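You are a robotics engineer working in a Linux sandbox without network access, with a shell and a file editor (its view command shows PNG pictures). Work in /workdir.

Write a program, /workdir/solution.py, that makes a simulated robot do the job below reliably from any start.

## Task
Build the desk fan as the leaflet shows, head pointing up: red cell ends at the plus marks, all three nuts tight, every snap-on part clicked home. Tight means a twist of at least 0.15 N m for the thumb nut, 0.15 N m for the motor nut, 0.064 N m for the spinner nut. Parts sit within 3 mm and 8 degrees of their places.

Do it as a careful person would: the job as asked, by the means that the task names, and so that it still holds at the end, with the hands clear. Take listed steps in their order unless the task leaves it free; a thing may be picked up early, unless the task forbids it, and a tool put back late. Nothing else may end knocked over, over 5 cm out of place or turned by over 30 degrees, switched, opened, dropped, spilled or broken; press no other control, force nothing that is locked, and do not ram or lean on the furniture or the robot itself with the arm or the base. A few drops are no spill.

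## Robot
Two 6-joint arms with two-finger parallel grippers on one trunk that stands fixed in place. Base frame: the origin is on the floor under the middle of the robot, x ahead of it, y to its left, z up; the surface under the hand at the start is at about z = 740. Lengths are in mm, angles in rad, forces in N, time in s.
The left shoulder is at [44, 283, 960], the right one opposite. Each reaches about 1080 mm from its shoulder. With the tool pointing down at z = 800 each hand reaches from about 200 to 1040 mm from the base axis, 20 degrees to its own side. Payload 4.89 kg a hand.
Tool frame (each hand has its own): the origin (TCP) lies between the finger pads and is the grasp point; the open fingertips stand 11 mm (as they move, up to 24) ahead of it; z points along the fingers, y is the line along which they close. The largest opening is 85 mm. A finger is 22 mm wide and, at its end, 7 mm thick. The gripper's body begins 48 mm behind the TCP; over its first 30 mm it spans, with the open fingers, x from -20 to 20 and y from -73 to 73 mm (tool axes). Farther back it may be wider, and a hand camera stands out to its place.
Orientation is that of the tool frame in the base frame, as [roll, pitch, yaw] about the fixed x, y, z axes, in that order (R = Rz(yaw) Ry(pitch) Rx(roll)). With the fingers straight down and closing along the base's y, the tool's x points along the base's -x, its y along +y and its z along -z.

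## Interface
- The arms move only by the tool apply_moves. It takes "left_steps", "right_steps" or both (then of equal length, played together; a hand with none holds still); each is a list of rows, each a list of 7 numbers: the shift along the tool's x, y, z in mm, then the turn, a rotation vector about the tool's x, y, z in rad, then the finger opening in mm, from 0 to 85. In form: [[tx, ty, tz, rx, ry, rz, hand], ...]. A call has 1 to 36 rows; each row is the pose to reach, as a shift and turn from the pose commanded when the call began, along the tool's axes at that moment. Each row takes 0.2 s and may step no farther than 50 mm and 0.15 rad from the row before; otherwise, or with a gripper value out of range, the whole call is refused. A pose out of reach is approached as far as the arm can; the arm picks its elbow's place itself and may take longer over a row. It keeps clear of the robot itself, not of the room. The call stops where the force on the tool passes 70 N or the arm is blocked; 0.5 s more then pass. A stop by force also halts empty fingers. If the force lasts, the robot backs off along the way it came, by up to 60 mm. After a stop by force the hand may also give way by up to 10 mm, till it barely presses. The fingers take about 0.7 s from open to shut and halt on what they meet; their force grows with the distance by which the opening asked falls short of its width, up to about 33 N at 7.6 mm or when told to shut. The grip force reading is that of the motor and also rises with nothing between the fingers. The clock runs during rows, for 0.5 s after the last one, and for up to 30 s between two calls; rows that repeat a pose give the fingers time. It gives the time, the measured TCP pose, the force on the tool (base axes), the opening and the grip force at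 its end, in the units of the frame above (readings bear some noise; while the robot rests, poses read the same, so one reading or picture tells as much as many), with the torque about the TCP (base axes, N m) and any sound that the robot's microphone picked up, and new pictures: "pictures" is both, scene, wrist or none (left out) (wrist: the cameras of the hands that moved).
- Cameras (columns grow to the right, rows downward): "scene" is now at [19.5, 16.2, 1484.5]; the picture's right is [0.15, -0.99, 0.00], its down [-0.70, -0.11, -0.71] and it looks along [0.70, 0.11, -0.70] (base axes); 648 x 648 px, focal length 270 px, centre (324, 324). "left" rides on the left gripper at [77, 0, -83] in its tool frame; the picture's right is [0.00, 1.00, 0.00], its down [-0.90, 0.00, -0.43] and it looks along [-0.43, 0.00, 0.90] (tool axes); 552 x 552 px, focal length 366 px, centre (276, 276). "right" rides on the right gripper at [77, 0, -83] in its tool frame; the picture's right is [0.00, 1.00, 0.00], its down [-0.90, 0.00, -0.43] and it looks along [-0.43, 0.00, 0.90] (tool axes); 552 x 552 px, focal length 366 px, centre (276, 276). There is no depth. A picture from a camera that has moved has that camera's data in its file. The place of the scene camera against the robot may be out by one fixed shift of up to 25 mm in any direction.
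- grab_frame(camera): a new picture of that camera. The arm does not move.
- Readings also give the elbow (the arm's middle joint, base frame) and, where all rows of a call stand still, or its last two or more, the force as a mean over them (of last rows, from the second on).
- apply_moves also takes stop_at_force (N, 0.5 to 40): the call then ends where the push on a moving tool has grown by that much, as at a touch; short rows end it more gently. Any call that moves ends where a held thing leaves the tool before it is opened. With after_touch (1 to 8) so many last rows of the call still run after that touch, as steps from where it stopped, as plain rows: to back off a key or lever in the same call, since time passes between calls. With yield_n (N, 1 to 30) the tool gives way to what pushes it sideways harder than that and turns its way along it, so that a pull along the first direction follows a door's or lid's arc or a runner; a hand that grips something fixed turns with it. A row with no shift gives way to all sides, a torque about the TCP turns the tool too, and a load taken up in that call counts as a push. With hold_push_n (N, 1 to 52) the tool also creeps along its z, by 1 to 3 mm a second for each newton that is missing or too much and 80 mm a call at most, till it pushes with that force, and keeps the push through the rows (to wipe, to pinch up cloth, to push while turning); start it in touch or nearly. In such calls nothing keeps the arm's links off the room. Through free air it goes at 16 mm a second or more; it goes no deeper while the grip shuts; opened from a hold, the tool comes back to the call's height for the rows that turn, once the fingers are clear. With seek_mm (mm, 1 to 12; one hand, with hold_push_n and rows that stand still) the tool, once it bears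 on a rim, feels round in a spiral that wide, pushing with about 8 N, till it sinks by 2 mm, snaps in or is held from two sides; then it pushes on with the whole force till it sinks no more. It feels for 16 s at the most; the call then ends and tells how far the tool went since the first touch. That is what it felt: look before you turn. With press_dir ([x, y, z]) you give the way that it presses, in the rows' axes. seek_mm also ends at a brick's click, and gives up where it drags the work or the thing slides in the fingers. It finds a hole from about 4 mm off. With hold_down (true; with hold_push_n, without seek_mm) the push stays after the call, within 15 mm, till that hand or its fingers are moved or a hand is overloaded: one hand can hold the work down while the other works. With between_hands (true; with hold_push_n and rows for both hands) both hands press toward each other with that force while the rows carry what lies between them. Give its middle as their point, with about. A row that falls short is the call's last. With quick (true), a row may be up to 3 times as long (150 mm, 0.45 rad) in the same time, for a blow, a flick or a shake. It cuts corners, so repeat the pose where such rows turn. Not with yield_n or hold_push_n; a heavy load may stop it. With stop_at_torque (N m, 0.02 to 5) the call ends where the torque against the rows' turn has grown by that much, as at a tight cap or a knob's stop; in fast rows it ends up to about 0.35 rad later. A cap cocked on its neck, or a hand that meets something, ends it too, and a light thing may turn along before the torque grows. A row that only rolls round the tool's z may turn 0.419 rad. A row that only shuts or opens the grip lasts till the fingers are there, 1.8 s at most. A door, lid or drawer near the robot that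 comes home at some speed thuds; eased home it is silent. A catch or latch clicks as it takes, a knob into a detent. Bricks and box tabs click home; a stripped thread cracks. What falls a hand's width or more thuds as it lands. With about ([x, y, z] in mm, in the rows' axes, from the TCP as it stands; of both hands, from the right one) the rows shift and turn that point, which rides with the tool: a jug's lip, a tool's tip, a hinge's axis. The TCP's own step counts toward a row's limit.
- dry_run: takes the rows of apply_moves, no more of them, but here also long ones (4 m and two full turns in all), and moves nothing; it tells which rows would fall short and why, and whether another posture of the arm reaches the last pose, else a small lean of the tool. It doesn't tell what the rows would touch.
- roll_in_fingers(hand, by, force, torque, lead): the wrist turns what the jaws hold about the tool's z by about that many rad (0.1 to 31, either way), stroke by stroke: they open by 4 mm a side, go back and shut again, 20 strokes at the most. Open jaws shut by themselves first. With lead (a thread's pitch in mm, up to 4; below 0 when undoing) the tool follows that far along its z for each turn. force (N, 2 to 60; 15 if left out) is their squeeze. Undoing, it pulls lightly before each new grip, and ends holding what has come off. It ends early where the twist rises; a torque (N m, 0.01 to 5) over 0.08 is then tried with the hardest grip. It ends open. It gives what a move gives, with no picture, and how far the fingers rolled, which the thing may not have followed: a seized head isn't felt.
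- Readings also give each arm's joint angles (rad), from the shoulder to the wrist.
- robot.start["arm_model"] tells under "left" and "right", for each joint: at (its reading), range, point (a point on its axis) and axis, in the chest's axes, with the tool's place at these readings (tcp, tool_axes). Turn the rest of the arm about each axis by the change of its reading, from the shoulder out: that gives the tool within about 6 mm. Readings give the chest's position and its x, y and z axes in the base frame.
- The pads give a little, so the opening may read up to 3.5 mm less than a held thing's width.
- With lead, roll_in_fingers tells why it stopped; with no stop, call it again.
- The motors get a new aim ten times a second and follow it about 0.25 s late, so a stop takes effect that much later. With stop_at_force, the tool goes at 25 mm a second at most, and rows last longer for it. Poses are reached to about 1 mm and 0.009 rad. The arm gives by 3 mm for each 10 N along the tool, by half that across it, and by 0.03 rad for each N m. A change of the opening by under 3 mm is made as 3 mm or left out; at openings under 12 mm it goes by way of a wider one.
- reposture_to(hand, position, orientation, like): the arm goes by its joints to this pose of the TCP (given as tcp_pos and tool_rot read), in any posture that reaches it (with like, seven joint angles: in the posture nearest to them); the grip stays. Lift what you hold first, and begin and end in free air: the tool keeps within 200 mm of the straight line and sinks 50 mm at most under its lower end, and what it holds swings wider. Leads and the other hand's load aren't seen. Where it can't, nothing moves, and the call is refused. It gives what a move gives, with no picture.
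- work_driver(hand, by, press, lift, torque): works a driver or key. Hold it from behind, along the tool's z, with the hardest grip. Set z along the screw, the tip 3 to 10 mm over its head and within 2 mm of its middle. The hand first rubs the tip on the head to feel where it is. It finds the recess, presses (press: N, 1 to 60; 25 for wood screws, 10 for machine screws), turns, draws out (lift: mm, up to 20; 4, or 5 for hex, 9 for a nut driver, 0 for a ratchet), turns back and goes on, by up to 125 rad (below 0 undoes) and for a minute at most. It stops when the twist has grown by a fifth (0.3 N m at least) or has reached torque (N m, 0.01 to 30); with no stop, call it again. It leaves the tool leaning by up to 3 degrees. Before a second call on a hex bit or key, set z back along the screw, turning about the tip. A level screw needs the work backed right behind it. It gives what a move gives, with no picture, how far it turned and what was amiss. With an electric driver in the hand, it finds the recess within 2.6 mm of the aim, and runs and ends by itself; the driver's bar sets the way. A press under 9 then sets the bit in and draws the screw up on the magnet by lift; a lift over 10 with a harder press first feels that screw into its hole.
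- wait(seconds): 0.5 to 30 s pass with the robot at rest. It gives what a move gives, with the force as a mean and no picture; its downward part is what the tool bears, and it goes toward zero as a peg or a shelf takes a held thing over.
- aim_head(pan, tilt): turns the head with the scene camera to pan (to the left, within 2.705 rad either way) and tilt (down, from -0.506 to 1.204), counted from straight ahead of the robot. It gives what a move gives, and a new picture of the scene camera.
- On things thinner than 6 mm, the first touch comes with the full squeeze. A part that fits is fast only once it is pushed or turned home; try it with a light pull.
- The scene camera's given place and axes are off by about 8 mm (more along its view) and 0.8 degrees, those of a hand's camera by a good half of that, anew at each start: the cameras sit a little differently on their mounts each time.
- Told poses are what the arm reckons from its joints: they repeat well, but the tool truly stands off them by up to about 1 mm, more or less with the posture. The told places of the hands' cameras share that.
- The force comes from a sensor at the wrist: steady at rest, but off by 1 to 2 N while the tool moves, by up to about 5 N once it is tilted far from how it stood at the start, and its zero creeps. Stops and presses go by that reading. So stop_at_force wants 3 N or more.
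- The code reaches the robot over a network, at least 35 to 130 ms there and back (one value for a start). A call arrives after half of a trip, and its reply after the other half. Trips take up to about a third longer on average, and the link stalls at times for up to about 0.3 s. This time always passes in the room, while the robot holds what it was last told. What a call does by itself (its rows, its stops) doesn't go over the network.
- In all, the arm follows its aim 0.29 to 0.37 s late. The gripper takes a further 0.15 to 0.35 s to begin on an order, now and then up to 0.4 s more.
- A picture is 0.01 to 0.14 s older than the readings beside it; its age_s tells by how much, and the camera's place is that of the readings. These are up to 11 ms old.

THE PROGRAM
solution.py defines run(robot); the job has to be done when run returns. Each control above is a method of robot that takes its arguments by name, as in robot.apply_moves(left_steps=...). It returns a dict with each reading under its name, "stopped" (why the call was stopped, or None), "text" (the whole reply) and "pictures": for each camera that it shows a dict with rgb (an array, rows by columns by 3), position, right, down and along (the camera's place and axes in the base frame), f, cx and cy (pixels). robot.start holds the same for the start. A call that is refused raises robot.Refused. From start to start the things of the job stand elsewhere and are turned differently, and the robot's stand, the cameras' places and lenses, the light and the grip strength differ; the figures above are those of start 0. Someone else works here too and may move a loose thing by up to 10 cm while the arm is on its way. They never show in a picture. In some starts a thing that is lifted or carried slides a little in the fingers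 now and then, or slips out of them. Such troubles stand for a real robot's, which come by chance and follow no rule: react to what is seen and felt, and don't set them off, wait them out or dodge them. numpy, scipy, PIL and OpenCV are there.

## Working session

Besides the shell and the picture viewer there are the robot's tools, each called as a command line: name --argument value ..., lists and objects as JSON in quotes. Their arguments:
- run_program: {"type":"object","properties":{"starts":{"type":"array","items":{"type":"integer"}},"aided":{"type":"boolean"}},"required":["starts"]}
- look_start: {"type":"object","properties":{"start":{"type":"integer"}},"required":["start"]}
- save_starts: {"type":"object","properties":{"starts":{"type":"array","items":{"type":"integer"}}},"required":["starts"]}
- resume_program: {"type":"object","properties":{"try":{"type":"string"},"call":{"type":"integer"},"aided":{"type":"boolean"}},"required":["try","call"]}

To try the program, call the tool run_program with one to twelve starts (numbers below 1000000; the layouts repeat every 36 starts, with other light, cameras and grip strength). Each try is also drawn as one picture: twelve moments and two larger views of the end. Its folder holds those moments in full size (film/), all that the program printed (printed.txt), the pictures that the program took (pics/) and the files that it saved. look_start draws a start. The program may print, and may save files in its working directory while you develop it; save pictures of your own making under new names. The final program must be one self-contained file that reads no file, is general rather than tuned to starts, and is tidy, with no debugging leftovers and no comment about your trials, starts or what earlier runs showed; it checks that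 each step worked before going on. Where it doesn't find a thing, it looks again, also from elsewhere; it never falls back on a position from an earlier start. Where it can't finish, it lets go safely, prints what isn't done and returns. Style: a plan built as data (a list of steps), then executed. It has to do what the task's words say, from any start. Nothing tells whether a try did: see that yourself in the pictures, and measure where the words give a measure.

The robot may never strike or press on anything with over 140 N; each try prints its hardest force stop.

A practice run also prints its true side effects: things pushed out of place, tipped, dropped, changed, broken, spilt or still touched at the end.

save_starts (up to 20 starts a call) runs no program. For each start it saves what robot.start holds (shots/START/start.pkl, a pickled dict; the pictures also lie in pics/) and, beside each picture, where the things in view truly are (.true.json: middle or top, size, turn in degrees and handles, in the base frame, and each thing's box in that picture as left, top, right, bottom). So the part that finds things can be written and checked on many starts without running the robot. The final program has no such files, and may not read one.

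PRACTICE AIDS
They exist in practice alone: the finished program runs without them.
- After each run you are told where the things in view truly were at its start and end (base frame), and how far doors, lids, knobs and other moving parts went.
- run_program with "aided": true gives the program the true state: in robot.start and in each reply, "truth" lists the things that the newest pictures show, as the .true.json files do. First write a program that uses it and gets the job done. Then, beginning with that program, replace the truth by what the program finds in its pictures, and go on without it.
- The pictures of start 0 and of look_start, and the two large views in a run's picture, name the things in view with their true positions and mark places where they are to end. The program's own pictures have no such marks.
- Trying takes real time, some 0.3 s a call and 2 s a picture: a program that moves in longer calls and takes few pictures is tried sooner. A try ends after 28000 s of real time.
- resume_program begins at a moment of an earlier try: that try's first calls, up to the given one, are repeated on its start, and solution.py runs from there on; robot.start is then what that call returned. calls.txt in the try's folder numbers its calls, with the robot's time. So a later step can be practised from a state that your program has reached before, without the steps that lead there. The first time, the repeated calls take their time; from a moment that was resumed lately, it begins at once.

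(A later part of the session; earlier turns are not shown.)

```bash
cd /workdir && cat dev/e1.py; echo ------; cat dev/r4.py; ls dev; ls runs
```

```text
# ---- experiment driver (dev only)
import pickle, time, sys, glob, os
from PIL import Image, ImageDraw
np.set_printoptions(precision=2, suppress=True, linewidth=170)
D=math.radians
class K:
    def __init__(s,name,shape,period,width,tips): s.name,s.shape,s.period,s.width,s.tips=name,shape,period,width,tips
KINDS={k.name:k for k in [K('base',base_shape(),2*math.pi,0,0),K('ballast',ballast_shape(),0,32,9),K('cell',cell_shape(),2*math.pi,18.2,5),
 K('board',board_shape(),2*math.pi,6,12.5),K('deck',deck_shape(),2*math.pi,43.8,7.7),K('knob',knob_shape(),2*math.pi,24,3),K('yoke',yoke_shape(),math.pi,29.6,0.8),
 K('tnut',thumb_nut_shape(),0,29.6,6.5),K('mguard',motor_guard_shape(),math.pi,39.6,12),K('cap',cap_shape(),math.pi,41.2,9.5),K('motor',motor_shape(),math.pi,24,22.5),
 K('mnut',motor_nut_shape(),0,49,5),K('rotor',rotor_shape(),2*math.pi/5,28,15),K('snut',spinner_nut_shape(),0,25.4,2.5),K('dguard',domed_guard_shape(),math.pi,36.8,30),
 K('rivet',rivet_shape(),0,13,11.5),K('plug',plug_shape(),0,38.2,9)]}
class Th:
    def __init__(s,kind,x,y,yaw=0,z=740): s.kindname=kind; s.pose=upright(x,y,z,D(yaw))
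    @property
    def kind(s): return KINDS[s.kindname]
def P(T): return f'({T[0,3]:.2f},{T[1,3]:.2f},{T[2,3]:.2f}) yaw {math.degrees(yaw_of(T)):.1f} tilt {math.degrees(tilt_of(T)):.2f}'
class Counting:
    def __init__(s,robot,n): s._r=robot; s.n=n; s.start=robot.start; s.Refused=robot.Refused
    def __getattr__(s,name):
        f=getattr(s._r,name)
        def g(**kw):
            r=f(**kw); s.n+=1
            ex=[l for l in r['text'].split('\n') if l and not l.startswith(('t:','left_','right_','chest','head pan')) and 'joints allow' not in l] if name!='grab_frame' else []
            if ex: print(f'   [{s.n}] {name}',' | '.join(ex))
            return r
        return g
def overlay(view,items,name):
    S=2; im=Image.fromarray(view.rgb).resize((552*S,552*S),Image.LANCZOS); d=ImageDraw.Draw(im)
    for shape,pose,col in items:
        pts,_,_=visible_edges(view,shape,pose,[])
        for u,v in (view.project(apply(pose,pts))+.5)*S: d.ellipse([u-1,v-1,u+1,v+1],fill=col)
    im.save(name+'.jpg',quality=88)
class E:
    def __init__(s,robot,state=None):
        st=pickle.load(open(state,'rb')) if state else None
        s.r=Counting(robot,st['n'] if st else 0); s.link=Link(s.r); s.arms={h:Arm(s.link,h) for h in HANDS}; s.L,s.R=s.arms['left'],s.arms['right']; s.views=[]
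        if st:
            s.T={}
            for k,(kind,pose) in st['T'].items(): s.T[k]=Th(kind,0,0); s.T[k].pose=pose
            for h in HANDS: a=s.arms[h]; a.correction,a.asked,a.grip=st[h][:3]; a.load=s.T.get(st[h][3])
        else:
            s.T=dict(base=Th('base',723.4,22.2,-96.4),ballast=Th('ballast',585.5,92.8),cell1=Th('cell',612,552,144),cell2=Th('cell',693,485.5,-98),board=Th('board',932,25,-66),
              deck=Th('deck',648,216,-86),knob=Th('knob',941.4,297.2,-5),yoke=Th('yoke',777,219,-88),tnut=Th('tnut',598,-38),mguard=Th('mguard',668.7,-173,-90),
              cap1=Th('cap',875.7,205,56),cap2=Th('cap',866,-229,-153),motor=Th('motor',846.7,103,22),mnut=Th('mnut',834.7,-118.2),rotor=Th('rotor',826.4,448.4,-87),
              snut=Th('snut',655.5,-331),dguard=Th('dguard',853.5,-405.6,-101),rivet1=Th('rivet',849.8,276.5),rivet2=Th('rivet',940,150),plug=Th('plug',845.2,-33.4))
    def save(s,tag):
        st=dict(n=s.r.n,T={k:(t.kindname,t.pose) for k,t in s.T.items()},**{h:(a.correction,a.asked,a.grip,next((k for k,t in s.T.items() if t is a.load),None)) for h,a in s.arms.items()})
        pickle.dump(st,open(f'state_{tag}.pkl','wb')); print(f'=== state {tag} at call {s.r.n}')
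        pickle.dump([(t,dict(rgb=v.rgb,f=v.f,centre=v.centre,told=v.told,tool=v.tool,opening=v.opening,correction=v.correction,grip=v.riders[1][1] if len(v.riders)>1 else None)) for t,v in s.views],open('views.pkl','wb'))
    def view(s,a,tag):
        v=a.view(); s.views.append((f'{s.r.n}_{tag}',v)); return v
    def st(s,a,tag=''): print(f'  {tag} [{s.r.n}] p',a.reading('tcp_pos'),'F',a.reading('force'),'T',a.reading('ft_torque'),'w',a.opening,a.reading('gripper_force'))
    def travel(s,a,T,z=960):
        p=a.pose
        if np.linalg.norm((p-T)[:2,3])>25 or gap(p,T)[1]>.3:
            if p[2,3]<z-2: a.move(a.within_reach(shifted(p,(0,0,z-p[2,3]))))
            a.move(a.within_reach(shifted(T,(0,0,max(0,z-T[2,3])))))
        a.move(T,exact=True)
    def park(s,a): s.travel(a,upright(380,a.side*480,1020)@DOWN,1020)
    def heading(s,a,p): 
        T=upright(*p[:3])@DOWN; return -a.posture(T).roll
    def calibrate(s,a,name):
        t=s.T[name]; v=a.view(s.r.start['pictures'][a.name]) if False else s.view(a,'pads')
        a.correction,share=camera_from_pads(v); print(a.name,'pads',a.correction[:3,3],rotvec(a.correction)*1e3,share)
        c=t.pose[:3,3]; h=s.heading(a,c); views=[];poses=[]
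        for dyaw,z,back in ((-80,125,0),(0,125,0),(80,125,0),(0,190,-45)):
            s.travel(a,upright(c[0],c[1],c[2]+z,h+D(dyaw))@frame((-back,0,0))@DOWN,c[2]+z-3)
            v=s.view(a,'cal'); f=search(t.kind.shape,pose_grid(t.pose,ladder(6,.8),ladder(6,.8),turns=about_z(ladder(.04,.02))),[v],[5,5,3,.01,.01,.1])
            print('  ',P(f.pose),round(f.share,2),f.count); views.append(v); poses.append(f.pose)
        a.correction,f=camera_from_turns(views,t.kind.shape,poses); t.pose=f.pose
        print(a.name,'turns',a.correction[:3,3],rotvec(a.correction)*1e3,P(f.pose),round(f.share,2))
    def find(s,a,t,views,half=3,dyaw=.06,blockers=(),z=.4,tilt=.002):
        k=t.kind; turns=about_z(ladder(dyaw,.03)) if k.period else about_z([0])
        f=search(k.shape,pose_grid(t.pose,ladder(half,.7),ladder(half,.7),turns=turns),views,[5,5,z,tilt,tilt,.2 if k.period else 0],blockers)
        print(f'  find {t.kindname}',P(f.pose),'share',round(f.share,2),f.count,'moved',(f.pose-t.pose)[:3,3]); return f
    def grasp(s,k,yaw,lean=0,off=(0,0),roll=0,tips=None):
        tips=k.tips if tips is None else tips
        low=6.5*math.sin(abs(lean))-4.5*(1-math.cos(lean))
        return upright(off[0],off[1],tips+low+4*math.cos(lean),yaw)@turned(x=roll)@turned(y=-lean)@DOWN@frame((0,0,4-tip_of(k.width)))
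    def truth(s,name):
        for t in s.link.reply.get('truth') or []:
            if t['name']==name: print('   truth',name,t['centre'],t['yaw'],t['tilt'],t['foot_top_z'])
    def pick(s,a,name,G,opening=None,half=3,dyaw=.06):
        t=s.T[name]; k=t.kind; a.asked=85.
        for trial in range(3):
            T=t.pose@G; s.travel(a,a.within_reach(shifted(T,(0,0,70))),900)
            v=s.view(a,name+'_pre'); f=s.find(a,t,[v],half,dyaw)
            if f.share<.5:
                g=pose_grid(t.pose,ladder(100,1.3),ladder(100,1.3),turns=about_z(ladder(.2,.1) if k.period else [0]))
                f=search(k.shape,g,[v],[5,5,.4,.002,.002,.2 if k.period else 0],expected=t.pose); print('  wide',P(f.pose),f.share)
            moved=gap(f.pose,t.pose)[0]; t.pose=f.pose
            if moved<8: break
        overlay(v,[(k.shape,t.pose,'red')],f'{s.r.n}_{name}_pre')
        T=t.pose@G; a.asked=opening or min(85,k.width+16)
        a.move(shifted(T,(0,0,25)),exact=True); 
        if a.feel(T,6,5): s.st(a,'touched on the way down')
        a.move(T,exact=True); a.fingers(0); s.st(a,'gripped')
        a.load=t; a.grip=inv(a.pose)@t.pose; a.grip[1,3]=inv(G)[1,3]
        a.move(a.within_reach(shifted(T,(0,0,60)))); s.st(a,'lifted')
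    def inhand(s,a,v):
        k=a.load.kind; own=v.from_tool()
        f=search(k.shape,pose_grid(a.grip,ladder(1.5,.5),ladder(1.5,.5)),[own],[1,1,.3,.01,.01,.03 if k.period else 0])
        print('  in hand',(f.pose-a.grip)[:3,3],rotvec(f.pose[:3,:3]@a.grip[:3,:3].T)*1e3,'share',round(f.share,2),f.count,'spread',f.spread[:3]); a.grip=f.pose; v.riders[1]=(k.shape,f.pose); return f
    def over(s,a,ref,local,hover,blockers=(),z=960,fit=True):
        """carry to the place; ref: thing whose frame holds the place"""
        t=s.T[ref]; goal=lambda: t.pose@local@inv(a.grip)
        T=shifted(goal(),(0,0,hover)); views=[]
        s.travel(a,a.within_reach(shifted(T,(0,0,25))@frame((-60,0,0))),z); views.append(s.view(a,'place0'))
        s.travel(a,T,0); views.append(s.view(a,'place1')); s.inhand(a,views[1]); views[0].riders[1]=views[1].riders[1]
        if fit: t.pose=s.find(a,t,views,2,.03,[(s.T[b].kind.shape,s.T[b].pose) for b in blockers],z=1,tilt=.004).pose
        own=views[1].from_tool(); 
        overlay(views[1],[(t.kind.shape,t.pose,'red')],f'{s.r.n}_place'); overlay(own,[(a.load.kind.shape,a.grip,'yellow')],f'{s.r.n}_own')
        return goal()
    def down(s,a,T,above,below=4,force=4,step=1.0):
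        a.move(shifted(T,(0,0,above)),exact=True); hit=a.feel(shifted(T,(0,0,-below)),force,step)
        s.where(a,T,f'down hit={hit}'); return hit
    def where(s,a,T,tag): print(f'  {tag} [{s.r.n}] off',(a.pose-T)[:3,3],'F',a.reading('force'),'T',a.reading('ft_torque'),'w',a.opening)
    def press(s,a,T,forces,rows=8,**kw):
        for F in forces:
            d=a.pose[:3,:3].T@[0,0,-1]
            a.stand(rows,hold_push_n=F,press_dir=[float(x) for x in d],**kw); s.where(a,T,f'press {F}')
    def release(s,a,extra=7,up=60):
        t=a.load; t.pose=a.pose@a.grip; a.load=None; a.fingers(t.kind.width+extra); a.move(a.within_reach(shifted(a.pose,(0,0,up))))
    def check(s,a,name,ref,blockers=(),z=3):
        t=s.T[name]; a.asked=85.; a.stand(3); v1=s.view(a,name+'_after'); a.move(a.within_reach(a.pose@frame((-70,0,0)))); v2=s.view(a,name+'_after2')
        f=search(t.kind.shape,pose_grid(t.pose,ladder(1.4,.7),ladder(1.4,.7),ladder(z,.7)),[v1,v2],[3,3,3,.05,.05,.2 if t.kind.period else 0],[(s.T[b].kind.shape,s.T[b].pose) for b in blockers]); t.pose=f.pose
        print(f'  check {name} in {ref}:',P(inv(s.T[ref].pose)@f.pose),round(f.share,2),f.count); overlay(v1,[(t.kind.shape,t.pose,'red')],f'{s.r.n}_{name}_after')
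    def best_yaw(s,a,name,options):
        t=s.T[name]; return min(options,key=lambda y:abs(a.posture(t.pose@upright(yaw=y)@DOWN).roll))
------
import traceback
def rollrows(a,by,rate):
    n=max(1,math.ceil(abs(by)/rate)); return [[0,0,0,0,0,by*k/n,a.asked] for k in range(1,n+1)]
def screw(e,a,width,stop,goal,push,sign=1,maxturn=60,rate=.3):
    total=0
    def wind(to):
        a.fingers(width+9); by=a.posture(a.pose).roll-to
        e.link.call('apply_moves',**{a.name+'_steps':rollrows(a,by,.41)}); a.fingers(0)
    while total<maxturn:
        r0=a.posture(a.pose).roll; by=r0+sign*2.7
        r=e.link.call('apply_moves',**{a.name+'_steps':rollrows(a,by,rate)},hold_push_n=push,stop_at_torque=stop)
        total+=abs(r0-a.posture(a.pose).roll); e.st(a,f'stroke total {total:.1f} t {r["t"]}')
        if r['stopped']: break
        wind(sign*2.7)
    wind(sign*1.5); a.stand(6,hold_push_n=12); e.st(a,'regripped')
    for i in range(30):
        e.link.call('apply_moves',**{a.name+'_steps':rollrows(a,sign*.1,.1)},hold_push_n=12)
        tz=a.reading('ft_torque')[2]; print('    roll',round(a.posture(a.pose).roll,3),'Tz',tz,'z',a.pose[2,3],a.reading('force'))
        if abs(tz)>goal: break
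    a.load=None; a.fingers(width+12); a.move(shifted(a.pose,(0,0,60)))
def locate(e,a,name,blockers=(),z=110):
    t=e.T[name]; c=t.pose[:3,3]; h=e.heading(a,c); a.asked=85.; vs=[]
    top=upright(c[0],c[1],c[2]+z,h)
    for T in (top@DOWN,top@frame((-60,0,20))@turned(z=1.2)@DOWN):
        e.travel(a,a.within_reach(T),c[2]+z); vs.append(e.view(a,name+'_loc'))
    f=e.find(a,t,vs,7,.12,[(e.T[b].kind.shape,e.T[b].pose) for b in blockers],z=2,tilt=.02); t.pose=f.pose; overlay(vs[0],[(t.kind.shape,t.pose,'red')],f'{e.r.n}_{name}_loc')
def tip_pose(p,out,lean):
    """shut fingertip on point p; the hand leans towards the direction out, its camera on that side"""
    yaw=math.atan2(-out[1],-out[0]); low=6.5*math.sin(lean)-4.5*(1-math.cos(lean))
    return upright(p[0],p[1],p[2]+low,yaw)@turned(y=-lean)@DOWN@frame((-6.5*(lean>0.05),0,-tip_of(0)))
def both(e,spots,forces=(8,14,20,26)):
    Ts={}
    for a,(p,out,lean) in spots.items():
        Ts[a]=tip_pose(p,out,lean); a.asked=0.; e.travel(a,a.within_reach(shifted(Ts[a],(0,0,30))),1010); print(a.name,'posture',a.posture(Ts[a]).stretch,a.posture(Ts[a]).roll)
    for a in spots: e.down(a,Ts[a],9,force=3)
    A,B=list(spots)
    for a,b in ((A,B),(B,A)):
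        e.press(b,Ts[b],[4],rows=5)
        for F in forces: e.press(a,Ts[a],[F]); e.where(b,Ts[b],'   other')
        e.press(a,Ts[a],[2]); e.press(b,Ts[b],[2],rows=5)
    for a in spots: a.move(a.within_reach(shifted(a.pose,(0,0,30))))
    for a in spots: e.park(a)
def run(robot):
    e=E(robot,'/workdir/runs/008_start3/state_tnut_on.pkl'); L,R,T=e.L,e.R,e.T
    def tnut():
        screw(e,L,30,.1,.28,6); locate(e,L,'yoke',z=140); e.truth('thumb nut'); e.truth('round fan base'); e.park(L)
    def mguard():
        locate(e,R,'yoke',z=140); t=T['mguard']; e.pick(R,'mguard',e.grasp(t.kind,D(90)),opening=52)
        G=e.over(R,'yoke',upright(0,0,33.5),62,z=960,fit=False); e.down(R,G,18); e.press(R,G,[5,12]); e.press(R,G,[2]); e.release(R,up=70); e.check(R,'mguard','yoke'); e.truth('motor guard')
    def cap(a,name,side):
        t=T[name]; best=min(((max(abs(a.posture(t.pose@e.grasp(t.kind,y)).roll),0),y) for y in (0,math.pi)))[1]
        e.pick(a,name,e.grasp(t.kind,best),opening=53)
        G=e.over(a,'yoke',upright(side*86,0,72.8,best+(math.pi if side>0 else 0)),35,['mguard'],z=980); e.down(a,G,16,force=3); e.release(a); e.check(a,name,'yoke',['mguard']); e.truth('pivot cap'); e.park(a)
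    def caps():
        cap(R,'cap2',1); cap(L,'cap1',-1); Y=T['yoke'].pose
        both(e,{L:(apply(Y,(-87,0,88.6)),-Y[:3,0],D(15)),R:(apply(Y,(87,0,88.6)),Y[:3,0],D(15))})
    def motor():
        locate(e,L,'mguard',z=125); e.truth('pivot cap'); e.truth('motor guard'); t=T['motor']; e.pick(L,'motor',e.grasp(t.kind,0))
        G=e.over(L,'mguard',upright(0,0,3),62,z=980); e.down(L,G,26); e.press(L,G,[5,12,20]); e.press(L,G,[2]); e.release(L,up=70); e.check(L,'motor','mguard',['mguard']); e.truth('large motor'); e.park(L)
    def mnut():
        t=T['mnut']; t.pose=upright(*t.pose[:3,3],yaw_of(T['mguard'].pose)); e.pick(R,'mnut',e.grasp(t.kind,D(90)))
        G=e.over(R,'mguard',upright(0,0,18.5),62,['motor'],z=990); e.down(R,G,14); e.press(R,G,[4,8]); e.save('mnut_on')
        screw(e,R,49,.1,.28,6); locate(e,R,'mguard',z=125); e.truth('motor nut'); e.truth('large motor'); e.park(R)
    def rotor():
        locate(e,L,'mguard',z=125); t=T['rotor']; e.pick(L,'rotor',e.grasp(t.kind,D(90)))
        G=e.over(L,'mguard',upright(0,0,36.6),45,['motor'],z=990,fit=False); e.down(L,G,38); e.press(L,G,[5,10,15,20,26]); e.press(L,G,[2]); e.release(L); e.check(L,'rotor','mguard',['mguard']); e.truth('large rotor'); e.park(L)
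    def snut():
        t=T['snut']; t.pose=upright(*t.pose[:3,3],yaw_of(T['mguard'].pose)); e.pick(R,'snut',e.grasp(t.kind,D(90)))
        G=e.over(R,'mguard',upright(0,0,58.2),28,['rotor'],z=990); e.down(R,G,16); e.press(R,G,[4,8]); e.save('snut_on')
        screw(e,R,25,.04,.12,4,maxturn=45,rate=.2); e.check(R,'rotor','mguard',['mguard']); e.truth('spinner nut'); e.truth('large rotor')
    def dguard():
        locate(e,R,'mguard',['rotor'],z=135); t=T['dguard']; e.pick(R,'dguard',e.grasp(t.kind,D(90)))
        G=e.over(R,'mguard',upright(0,0,53.9),40,z=1000,fit=False); e.down(R,G,12); e.press(R,G,[5,10,15,20,26]); e.press(R,G,[2]); e.release(R); e.check(R,'dguard','mguard'); e.truth('domed guard'); e.park(R)
    def rivets():
        for name,side in (('rivet1',-1),('rivet2',1)):
            t=T[name]; L.asked=85.; e.travel(L,L.within_reach(upright(*t.pose[:2,3],900)@DOWN),990)
            c=[x['centre'] for x in e.r.grab_frame(camera='left')['truth'] if x['name']=='guard rivet' and x['centre'][2]<790]; print(c)
            c=min(c,key=lambda c:np.linalg.norm(c[:2]-t.pose[:2,3])); t.pose=upright(c[0],c[1],740,yaw_of(T['dguard'].pose)+D(80))
            e.pick(L,name,e.grasp(t.kind,0,lean=D(12)*(side>0),off=(side*4.5,0)))
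            G=e.over(L,'dguard',upright(0,side*83.15,-2.8,D(90)),30,z=1000); e.down(L,G,14,force=3); e.release(L,up=45); e.check(L,name,'dguard',['dguard']); e.truth('guard rivet')
        e.park(L); e.save('rivets_set'); Y=T['dguard'].pose
        both(e,{L:(apply(Y,(0,-83.15,17.9)),(-.5,.87),D(25)),R:(apply(Y,(0,83.15,17.9)),(-.17,-.98),D(25))})
    def plug():
        locate(e,R,'dguard',z=110); e.truth('guard rivet'); t=T['plug']; t.pose=upright(*t.pose[:3,3],yaw_of(T['dguard'].pose)); e.pick(R,'plug',e.grasp(t.kind,D(90)))
        G=e.over(R,'dguard',upright(0,0,29),25,z=1010); e.down(R,G,12); e.press(R,G,[5,10,15,20,26]); e.press(R,G,[2]); e.release(R); e.check(R,'plug','dguard'); e.truth('hub plug')
    for f in (tnut,mguard,caps,motor,mnut,rotor,snut,dguard,rivets,plug):
        try: f()
        except Exception: traceback.print_exc(file=sys.stdout); break
        e.save(f.__name__)
__pycache__
base.py
build.sh
data3.py
dv.py
e1.py
fan.py
found0.pkl
found1.pkl
found10.pkl
found11.pkl
found12.pkl
found2.pkl
found4.pkl
found5.pkl
found6.pkl
found7.pkl
found8.pkl
found9.pkl
m1.py
m2.py
m3.py
m4.py
m5.py
m6.py
m7.py
meas.py
mont.py
r1.py
r2.py
r3.py
r4.py
t1.py
t2.py
t3.py
tmp.py
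truth9.pkl
v1.py
v2.py
x.sh
xb.py
002_start3
003_start3
004_start3
005_start3
006_start3
007_start3
008_start3
009_start0
009_start1
009_start10
009_start11
009_start12
009_start2
009_start4
009_start5
009_start6
009_start7
009_start8
009_start9
010_start3
```

```bash
cd /workdir && ls runs/010_start3 runs/010_start3/film; tail -c 5000 runs/010_start3/printed.txt; nproc; free -m
```

```text
runs/010_start3:
452_yoke_loc.jpg
467_yoke_loc.jpg
472_mguard_pre.jpg
492_own.jpg
492_place.jpg
505_mguard_after.jpg
509_cap2_pre.jpg
529_own.jpg
529_place.jpg
539_cap2_after.jpg
549_cap1_pre.jpg
569_own.jpg
569_place.jpg
579_cap1_after.jpg
636_mguard_loc.jpg
641_motor_pre.jpg
661_own.jpg
661_place.jpg
675_motor_after.jpg
685_mnut_pre.jpg
705_own.jpg
705_place.jpg
738_mguard_loc.jpg
753_mguard_loc.jpg
758_rotor_pre.jpg
778_own.jpg
778_place.jpg
795_rotor_after.jpg
805_snut_pre.jpg
825_own.jpg
825_place.jpg
892_rotor_after.jpg
902_mguard_loc.jpg
907_dguard_pre.jpg
927_own.jpg
927_place.jpg
943_dguard_after.jpg
calls.txt
film
film.png
pics
printed.txt
solution.py
state_caps.pkl
state_dguard.pkl
state_mguard.pkl
state_mnut.pkl
state_mnut_on.pkl
state_motor.pkl
state_rotor.pkl
state_snut.pkl
state_snut_on.pkl
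state_tnut.pkl
views.pkl

runs/010_start3/film:
00_299s.png
01_352s.png
02_394s.png
03_463s.png
04_515s.png
05_607s.png
06_673s.png
07_787s.png
08_872s.png
09_1020s.png
10_1133s.png
11_1321s.png
ted [814] p [ 655.4 -330.3  826.8] F [-0.5  0.3  0. ] T [-0.03 -0.06  0.  ] w 25.9 31.4
  in hand [0.36 0.48 0.26] [ 0.31  7.01 -0.  ] share 0.64 46 spread [0.18 0.08 0.2 ]
  find mguard (725.80,21.88,815.54) yaw -101.1 tilt 0.20 share 0.75 351 moved [-0.83 -0.17  1.09]
   [829] apply_moves stopped in row 13 (right hand): the force on the tool changed by as much as was asked; the commanded pose now lies on the row's line, as far along as the tool got
  down hit=True [829] off [-0.07  0.5   7.57] F [0.  0.7 1.2] T [-0.1  -0.03  0.01] w 25.9
  press 4 [830] off [0.03 0.5  7.57] F [-0.5  0.   3.2] T [-0.05 -0.04  0.01] w 25.9
  press 8 [831] off [0.23 0.5  7.47] F [-0.9  0.   8.8] T [-0.11  0.05  0.01] w 25.9
=== state snut_on at call 831
  stroke total 2.1 t 1133.4 [832] p [725.3  21.8 907.6] F [-1.7 -0.6  4.3] T [-0.02  0.1   0.01] w 25.9 31.8
  stroke total 7.5 t 1147.4 [836] p [725.6  21.2 905.3] F [-0.8  0.4  4.6] T [-0.07 -0.03  0.03] w 25.6 31.7
  stroke total 12.9 t 1161.3 [840] p [725.6  21.7 903.1] F [-0.9  0.   2.9] T [0.04 0.05 0.04] w 25.6 32.4
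  stroke total 18.3 t 1175.5 [844] p [725.7  21.4 901.1] F [-1.2 -1.   4.8] T [ 0.03 -0.08  0.04] w 25.9 31.6
  stroke total 23.7 t 1190.8 [848] p [726.   21.4 898.7] F [-0.6 -0.5  2.8] T [ 0.05 -0.04  0.03] w 24.8 31.7
   [852] apply_moves stopped in row 2 (right hand): the torque grew by the amount asked; the commanded pose is now the measured one
  stroke total 23.8 t 1198.3 [852] p [725.5  21.6 897.5] F [-0.6 -0.7  1.8] T [ 0.05  0.02 -0.04] w 25.6 32.5
  regripped [856] p [725.7  21.6 898.1] F [-2.  -0.6 12.1] T [-0.05  0.02  0.  ] w 25.6 31.9
    roll 1.403 Tz 0.07 z 898.1 [-1.9 -1.3 12. ]
    roll 1.304 Tz 0.08 z 898.1 [-2.5 -0.5 12.2]
    roll 1.202 Tz 0.07 z 898.0 [-2.1 -1.1 11.7]
    roll 1.105 Tz 0.07 z 898.0 [-1.8 -0.7 11.9]
    roll 1.003 Tz 0.08 z 898.0 [-2.2 -1.1 12. ]
    roll 0.902 Tz 0.07 z 898.0 [-1.9 -1.4 12.3]
    roll 0.804 Tz 0.04 z 898.0 [-1.9 -1.1 12.1]
    roll 0.702 Tz 0.07 z 898.0 [-2.4 -0.2 11.6]
    roll 0.604 Tz 0.05 z 898.0 [-1.5 -0.3 12.1]
    roll 0.501 Tz 0.08 z 897.9 [-2.7 -0.9 12.3]
    roll 0.4 Tz 0.06 z 897.9 [-1.7 -0.9  9.9]
    roll 0.298 Tz 0.07 z 897.9 [-1.9 -0.6 12.5]
    roll 0.205 Tz 0.07 z 897.9 [ 0.1  0.  11.2]
    roll 0.103 Tz 0.06 z 897.9 [ 0.4  1.5 12. ]
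    roll -0.002 Tz 0.06 z 897.9 [-0.2 -0.2 12. ]
    roll -0.101 Tz 0.07 z 897.9 [ 0.3  0.2 11.6]
    roll -0.2 Tz 0.06 z 897.8 [ 0.5 -0.1 12.1]
    roll -0.298 Tz 0.06 z 897.8 [ 0.4  0.2 11.9]
    roll -0.398 Tz 0.08 z 897.8 [ 0.7  0.1 11.3]
    roll -0.496 Tz 0.07 z 897.8 [-0.3  0.3 12.1]
    roll -0.597 Tz 0.07 z 897.8 [-0.3 -0.2 13.9]
    roll -0.697 Tz 0.06 z 897.9 [ 0.6  0.1 12.2]
    roll -0.798 Tz 0.08 z 897.8 [ 0.   0.6 12. ]
    roll -0.901 Tz 0.09 z 897.8 [ 0.4 -0.3 12.3]
    roll -0.997 Tz 0.08 z 897.7 [-1.1  0.1 12. ]
    roll -1.095 Tz 0.09 z 897.8 [ 0.   0.2 11.6]
    roll -1.198 Tz 0.08 z 897.7 [-0.9  0.3 11.6]
    roll -1.297 Tz 0.07 z 897.7 [-1.2  0.3 11.8]
    roll -1.399 Tz 0.1 z 897.7 [-0.9  0.4 11.9]
    roll -1.499 Tz 0.1 z 897.6 [-1.2  0.9 11.6]
  check rotor in mguard: (-0.19,1.79,37.70) yaw 0.6 tilt 0.87 0.24 307
   truth large rotor [724.0, 23.0, 864.0] 61.0 1 [851.0, 876.0]
=== state snut at call 892
  find mguard (726.74,21.92,815.17) yaw -100.4 tilt 0.23 share 0.76 431 moved [ 0.94  0.05 -0.37]
  find dguard (853.50,-405.25,739.95) yaw -101.3 tilt 0.03 share 0.92 259 moved [ 0.    0.35 -0.05]
  gripped [915] p [ 854.4 -404.7  793.1] F [-0.3  0.5  0.3] T [-0.07 -0.04  0.02] w 35.6 31.4
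  lifted [916] p [ 853.1 -404.9  853. ] F [-0.4  0.2 -0.3] T [-0.03 -0.07  0.03] w 35.6 32.1
  in hand [0.01 0.78 0.03] [ 0.73 -2.69  0.22] share 0.79 201 spread [0.04 0.04 0.06]
   [931] apply_moves stopped in row 16 (right hand): the force on the tool changed by as much as was asked; the commanded pose now lies on the row's line, as far along as the tool got
  down hit=True [931] off [-0.32  0.13  0.64] F [-0.2  0.3  1. ] T [-0.04 -0.05  0.03] w 35.6
  press 5 [932] off [-0.32  0.13  0.54] F [-0.3 -0.1  4.6] T [-0.05  0.02  0.03] w 35.6
  press 10 [933] off [-0.32  0.23  0.54] F [-1.   0.   8.8] T [-0.14  0.05  0.03] w 35.6
  press 15 [934] off [-0.02  0.33  0.44] F [-1.7 -0.7 13.9] T [-0.15  0.09  0.06] w 35.6
  press 20 [935] off [-0.02  0.43  0.34] F [-0.6 -1.  18.6] T [-0.06 -0.05  0.04] w 35.6
  press 26 [936] off [-0.12  0.43 -0.56] F [-1.5 -1.8 26.2] T [-0.07  0.05  0.05] w 35.6
  press 2 [937] off [-0.62  0.73 -0.36] F [ 0.  -0.4  0.9] T [ 0.11 -0.05  0.03] w 35.6
  check dguard in mguard: (-0.16,-0.75,54.63) yaw 0.0 tilt 0.22 0.76 473
   truth domed guard [726.0, 22.0, 889.0] -100.0 0 [870.0, 908.0]
=== state dguard at call 948
[]
Traceback (most recent call last):
  File "solution.py", line 968, in run
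    try: f()
         ~^^
  File "solution.py", line 959, in rivets
    c=min(c,key=lambda c:np.linalg.norm(c[:2]-t.pose[:2,3])); t.pose=upright(c[0],c[1],740,yaw_of(T['dguard'].pose)+D(80))
ValueError: min() iterable argument is empty
2
               total        used        free      shared  buff/cache   available
Mem:            3984         333        3678          13         192        3651
Swap:              0           0           0
```

```bash
cd /workdir && head -c 9000 runs/010_start3/printed.txt
```

```text
  stroke total 3.0 t 520.4 [408] p [725.1  22.1 826.8] F [-1.5  0.3  6. ] T [-0.04  0.05  0.01] w 29.5 31.4
  stroke total 8.4 t 532.5 [412] p [724.6  22.2 823.4] F [-1.3 -0.3  6.4] T [0.05 0.12 0.01] w 29.9 32.3
  stroke total 13.8 t 544.3 [416] p [724.8  22.3 819.9] F [-1.3  0.6  6.8] T [0.09 0.08 0.03] w 29.2 31.8
  stroke total 19.2 t 555.6 [420] p [724.8  22.1 816. ] F [-1.5  0.6  6.5] T [0.09 0.1  0.  ] w 29.5 32.2
   [424] apply_moves stopped in row 4 (left hand): the torque grew by the amount asked; the commanded pose is now the measured one
  stroke total 19.8 t 564.0 [424] p [724.7  22.2 813. ] F [ 1.3 -0.3  0.5] T [-0.08  0.   -0.01] w 29.5 31.7
  regripped [428] p [724.8  22.1 813.1] F [-2.8  1.3 12.5] T [ 0.07  0.1  -0.03] w 29.5 31.0
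    roll 1.402 Tz 0.02 z 813.1 [-2.9  1.3 12.2]
    roll 1.303 Tz 0.01 z 813.1 [-2.5  1.3 12.3]
    roll 1.205 Tz 0.0 z 813.0 [-1.8  1.1 10.2]
    roll 1.103 Tz 0.04 z 813.0 [-2.6  1.3 12.2]
    roll 1.004 Tz 0.09 z 813.0 [-1.7 -1.1 12.1]
    roll 0.905 Tz 0.12 z 813.0 [-2.  -1.1 12.5]
    roll 0.805 Tz 0.18 z 813.0 [-1.5 -1.5 12.4]
    roll 0.708 Tz 0.23 z 813.0 [-1.9 -1.5 11.9]
    roll 0.608 Tz 0.26 z 813.0 [-1.7 -1.3 11.8]
    roll 0.512 Tz 0.27 z 813.0 [-1.6 -1.3 12.5]
    roll 0.409 Tz 0.31 z 813.0 [-2.3 -1.3 12.3]
  find yoke (725.09,21.21,781.87) yaw -100.3 tilt 0.15 share 0.71 397 moved [ 0.47 -1.32  0.16]
   truth thumb nut [725.0, 22.0, 801.0] 113.0 0 [793.0, 809.0]
   truth round fan base [725.0, 22.0, 772.0] -98.0 0 [740.0, 805.0]
=== state tnut at call 457
  find yoke (725.50,22.11,782.31) yaw -100.1 tilt 0.26 share 0.66 375 moved [0.41 0.9  0.44]
  find mguard (668.75,-172.79,739.88) yaw -90.5 tilt 0.16 share 0.93 312 moved [-0.07 -0.09  0.32]
  gripped [480] p [ 669.2 -172.2  774.3] F [-0.4  0.5  0. ] T [-0.07 -0.08  0.01] w 38.9 31.6
  lifted [481] p [ 668.3 -172.9  834.4] F [ 0.   0.7 -0.8] T [-0.09  0.   -0.01] w 38.9 31.4
  in hand [0.34 0.4  0.12] [0.94 9.47 5.25] share 0.84 91 spread [0.07 0.08 0.06]
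   [496] apply_moves stopped in row 23 (right hand): the force on the tool changed by as much as was asked; the commanded pose now lies on the row's line, as far along as the tool got
  down hit=True [496] off [ 0.34  0.52 -0.25] F [0.  0.1 0.2] T [-0.06  0.05  0.01] w 38.9
  press 5 [497] off [ 0.34  0.62 -0.35] F [-0.7  0.3  3.4] T [-0.16  0.04  0.01] w 38.9
  press 12 [498] off [ 0.44  0.82 -0.45] F [-2.3 -0.5 12.7] T [-0.26  0.19  0.02] w 38.9
  press 2 [499] off [ 0.34  0.82 -0.25] F [0.  0.9 2.1] T [-0.15  0.02  0.01] w 38.9
  check mguard in yoke: (-0.40,0.19,33.16) yaw 0.2 tilt 0.22 0.85 534
   truth motor guard [725.0, 22.0, 845.0] -100.0 0 [816.0, 874.0]
=== state mguard at call 505
  find cap (866.06,-228.01,740.48) yaw -153.4 tilt 0.03 share 1.0 54 moved [0.06 0.99 0.48]
  gripped [517] p [ 866.5 -227.7  772.7] F [-0.5  0.2 -0.1] T [-0.02 -0.07 -0.01] w 41.0 31.6
  lifted [518] p [ 865.1 -228.   832.3] F [-0.2  0.5 -0.8] T [-0.05 -0.01 -0.01] w 41.0 31.7
  in hand [-0.34 -0.23  0.16] [-1.01 10.11  4.85] share 0.63 44 spread [0.24 0.18 0.24]
  find yoke (725.75,22.24,782.49) yaw -99.9 tilt 0.21 share 0.85 125 moved [0.25 0.13 0.18]
   [533] apply_moves stopped in row 19 (right hand): the force on the tool changed by as much as was asked; the commanded pose now lies on the row's line, as far along as the tool got
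  down hit=True [533] off [-0.29 -0.41  0.95] F [-0.1  0.   1.4] T [-0.02 -0.02  0.02] w 41.0
  check cap2 in yoke: (85.51,-0.45,75.67) yaw -0.2 tilt 1.71 0.76 106
   truth pivot cap [876.0, 205.0, 748.0] 56.0 0 [740.0, 757.0]
   truth pivot cap [711.0, -62.0, 866.0] -100.0 0 [857.0, 874.0]
  find cap (875.10,204.77,739.96) yaw 55.9 tilt 0.03 share 1.0 54 moved [-0.6  -0.23 -0.04]
  gripped [557] p [875.5 205.4 771.9] F [0. 0. 0.] T [ 0.01 -0.02  0.  ] w 41.0 32.0
  lifted [558] p [874.4 204.2 831.7] F [ 0.1  0.  -0.1] T [ 0.01  0.01 -0.03] w 41.0 31.8
  in hand [-0.73  2.06  0.14] [-0.62  2.45  6.5 ] share 0.68 46 spread [0.24 0.14 0.25]
  find yoke (725.56,22.62,782.60) yaw -100.0 tilt 0.19 share 0.76 124 moved [-0.19  0.38  0.1 ]
   [573] apply_moves stopped in row 14 (left hand): the force on the tool changed by as much as was asked; the commanded pose now lies on the row's line, as far along as the tool got
  down hit=True [573] off [0.13 0.17 5.28] F [-0.1  0.7  1.4] T [-0.02 -0.09  0.01] w 41.0
  check cap1 in yoke: (-84.71,-2.39,80.95) yaw 0.6 tilt 0.69 0.53 106
   truth pivot cap [736.0, 105.0, 868.0] -106.0 13 [855.0, 881.0]
   truth pivot cap [710.0, -63.0, 866.0] -100.0 0 [857.0, 874.0]
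left posture 646.1227128650853 -1.5831176424644784
right posture 613.4003748886315 1.1408909974098542
   [596] apply_moves stopped in row 8 (left hand): the force on the tool changed by as much as was asked; the commanded pose now lies on the row's line, as far along as the tool got
  down hit=True [596] off [0.5  0.84 5.42] F [0.  1.2 3.4] T [ 0.12 -0.06 -0.01] w 0.0
   [600] apply_moves stopped in row 11 (right hand): the force on the tool changed by as much as was asked; the commanded pose now lies on the row's line, as far along as the tool got
  down hit=True [600] off [-0.14 -0.35  1.96] F [-0.3  0.5  0.6] T [-0.07 -0.06  0.  ] w 0.0
  press 4 [601] off [ 0.46 -0.25  1.46] F [-0.8 -0.4  3.6] T [-0.12 -0.05  0.01] w 0.0
  press 8 [602] off [1.2  1.24 5.02] F [-0.4  2.5  7.8] T [ 0.15 -0.01 -0.05] w 0.0
     other [602] off [0.26 0.25 2.16] F [-0.4  0.6  4.3] T [-0.05 -0.04  0.  ] w 0.0
  press 14 [603] off [1.8  1.94 4.42] F [-0.5  3.7 15. ] T [ 0.11 -0.08 -0.01] w 0.0
     other [603] off [ 0.26 -0.05  2.66] F [-0.3  0.4  5.6] T [-0.1  -0.05  0.  ] w 0.0
  press 20 [604] off [2.4  2.44 3.22] F [ 0.  6. 20.] T [ 0.18 -0.06 -0.02] w 0.0
     other [604] off [ 0.46 -0.05  3.66] F [0.1 0.7 7.2] T [-0.13 -0.01 -0.03] w 0.0
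  press 26 [605] off [2.8  2.94 2.22] F [ 0.7  8.4 25.7] T [ 0.24 -0.12 -0.03] w 0.0
     other [605] off [0.56 0.65 4.66] F [0.2 0.5 9.2] T [-0.09 -0.02  0.02] w 0.0
  press 2 [606] off [0.7  0.74 5.42] F [0.8 0.4 2.6] T [ 0.01  0.02 -0.02] w 0.0
  press 2 [607] off [0.36 0.05 1.96] F [-1.   0.3  3.2] T [-0.1  -0.13 -0.01] w 0.0
  press 4 [608] off [0.9  0.64 5.32] F [0.5 1.  4.1] T [ 0.01 -0.01  0.  ] w 0.0
  press 8 [609] off [ 0.56 -0.15  1.66] F [-1.1 -0.2  8.1] T [-0.14 -0.09  0.  ] w 0.0
     other [609] off [0.8  0.44 5.62] F [0.6 0.4 4.4] T [ 0.02  0.03 -0.03] w 0.0
  press 14 [610] off [ 0.86 -0.45  0.66] F [-1.9 -1.8 12.9] T [-0.29 -0.07  0.02] w 0.0
     other [610] off [0.8  0.34 6.42] F [0.3 0.3 5.7] T [ 0.01 -0.01  0.  ] w 0.0
   [611] apply_moves heard: snap
  press 20 [611] off [ 1.26 -1.55 -1.04] F [-2.8 -5.6 19.5] T [-0.32  0.02  0.05] w 0.0
     other [611] off [1.   0.24 7.82] F [0.7 0.  8. ] T [ 0.02  0.01 -0.01] w 0.0
  press 26 [612] off [ 0.96 -2.85 -2.84] F [-3.  -7.5 24.7] T [-0.46 -0.01  0.05] w 0.0
     other [612] off [1.   0.34 9.52] F [ 0.6  0.9 10.4] T [ 0.01 -0.01 -0.01] w 0.0
  press 2 [613] off [ 0.56 -0.15  0.26] F [-0.8 -0.1  3.2] T [-0.05 -0.1   0.  ] w 0.0
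  press 2 [614] off [0.7  0.14 6.52] F [0.1 0.2 1.2] T [ 0.04 -0.04  0.  ] w 0.0
=== state caps at call 626
  find mguard (725.42,20.64,814.26) yaw -100.3 tilt 0.31 share 0.81 612 moved [-0.21 -1.77 -1.21]
   truth pivot cap [737.0, 104.0, 868.0] -107.0 12 [856.0, 881.0]
   truth pivot cap [710.0, -63.0, 865.0] -100.0 0 [856.0, 873.0]
   truth motor guard [725.0, 21.0, 845.0] -100.0 0 [816.0, 874.0]
  find motor (846.39,103.08,739.90) yaw 22.3 tilt 0.05 share 0.89 90 moved [-0.31  0.08 -0.1 ]
  gripped [649] p [846.3 103.5 786.4] F [-0.1 -0.4  0. ] T [0.04 0.03 0.02] w 24.1 31.5
  lifted [650] p [845.7 103.2 846.8] F [-0.1 -0.4 -0.9] T [ 0.07 -0.03 -0.01] w 24.1 31.3
  in hand [0.3  0.67 0.03] [1.42 5.08 0.06] share 0.91 72 spread [0.12 0.12 0.17]
  find mguard (726.23,21.76,814.61) yaw -100.1 tilt 0.12 share 0.87 516 moved [0.81 1.12 0.35]
   [665] apply_moves stopped in row 29 (left hand): the force on the tool changed by as much as was asked; the commanded pose now lies on the row's line, as far along as the tool got
  down hit=True [665] off [ 0.13 -0.04  0.97] F [0.1 0.3 1.2] T [-0.01  0.    0.  ] w 24.1
  press 5 [666] off [ 0.23 -0.04  0.87] F [-0.2  0.3  4.5] T [0.05 0.03 0.01] w 24.1
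  press 12 [667] off [ 0.53 -0.14  0.77] F [-1.5  0.8 10.5] T [0.14 0.06 0.01] w 24.1
  press 20 [668] off [ 0.63 -0.04  0.57] F [-2.5 -1.  17.9] T [0.11 0.15 0.02] w 24.1
  press 2 [669] off [ 0.53 -0.04  0.87] F [-0.1  0.4  0.6] T [0.   0.02 0.  ] w 24.1
  check motor in mguard: (0.73,0.74,2.29) yaw -0.5 tilt 0.27 0.86 146
   truth large motor [726.0, 22.0, 853.0] -101.0 0 [819.0, 887.0]
=== state motor at call 680
  find mnut (834.68,-117.52,739.80) yaw -100.1 tilt 0.01 share 0.95 113 moved [-0.02  0.68 -0.2 ]
  gripped [693] p [ 834.5 -117.7  766.4] F [-0.5  0.3  0.6] T [-0.03 -0.08 -0.01] w 48.2 31.6
  lifted [694] p [ 834.8 -117.2  825.9] F [ 0.2 -0.2 -0.5] T [0.06 0.04 0.01] w 48.2 31.8
  in hand [-0.29  0.48 -0.41] [10.03 -9.48 -0.  ] share 0.65 97
```

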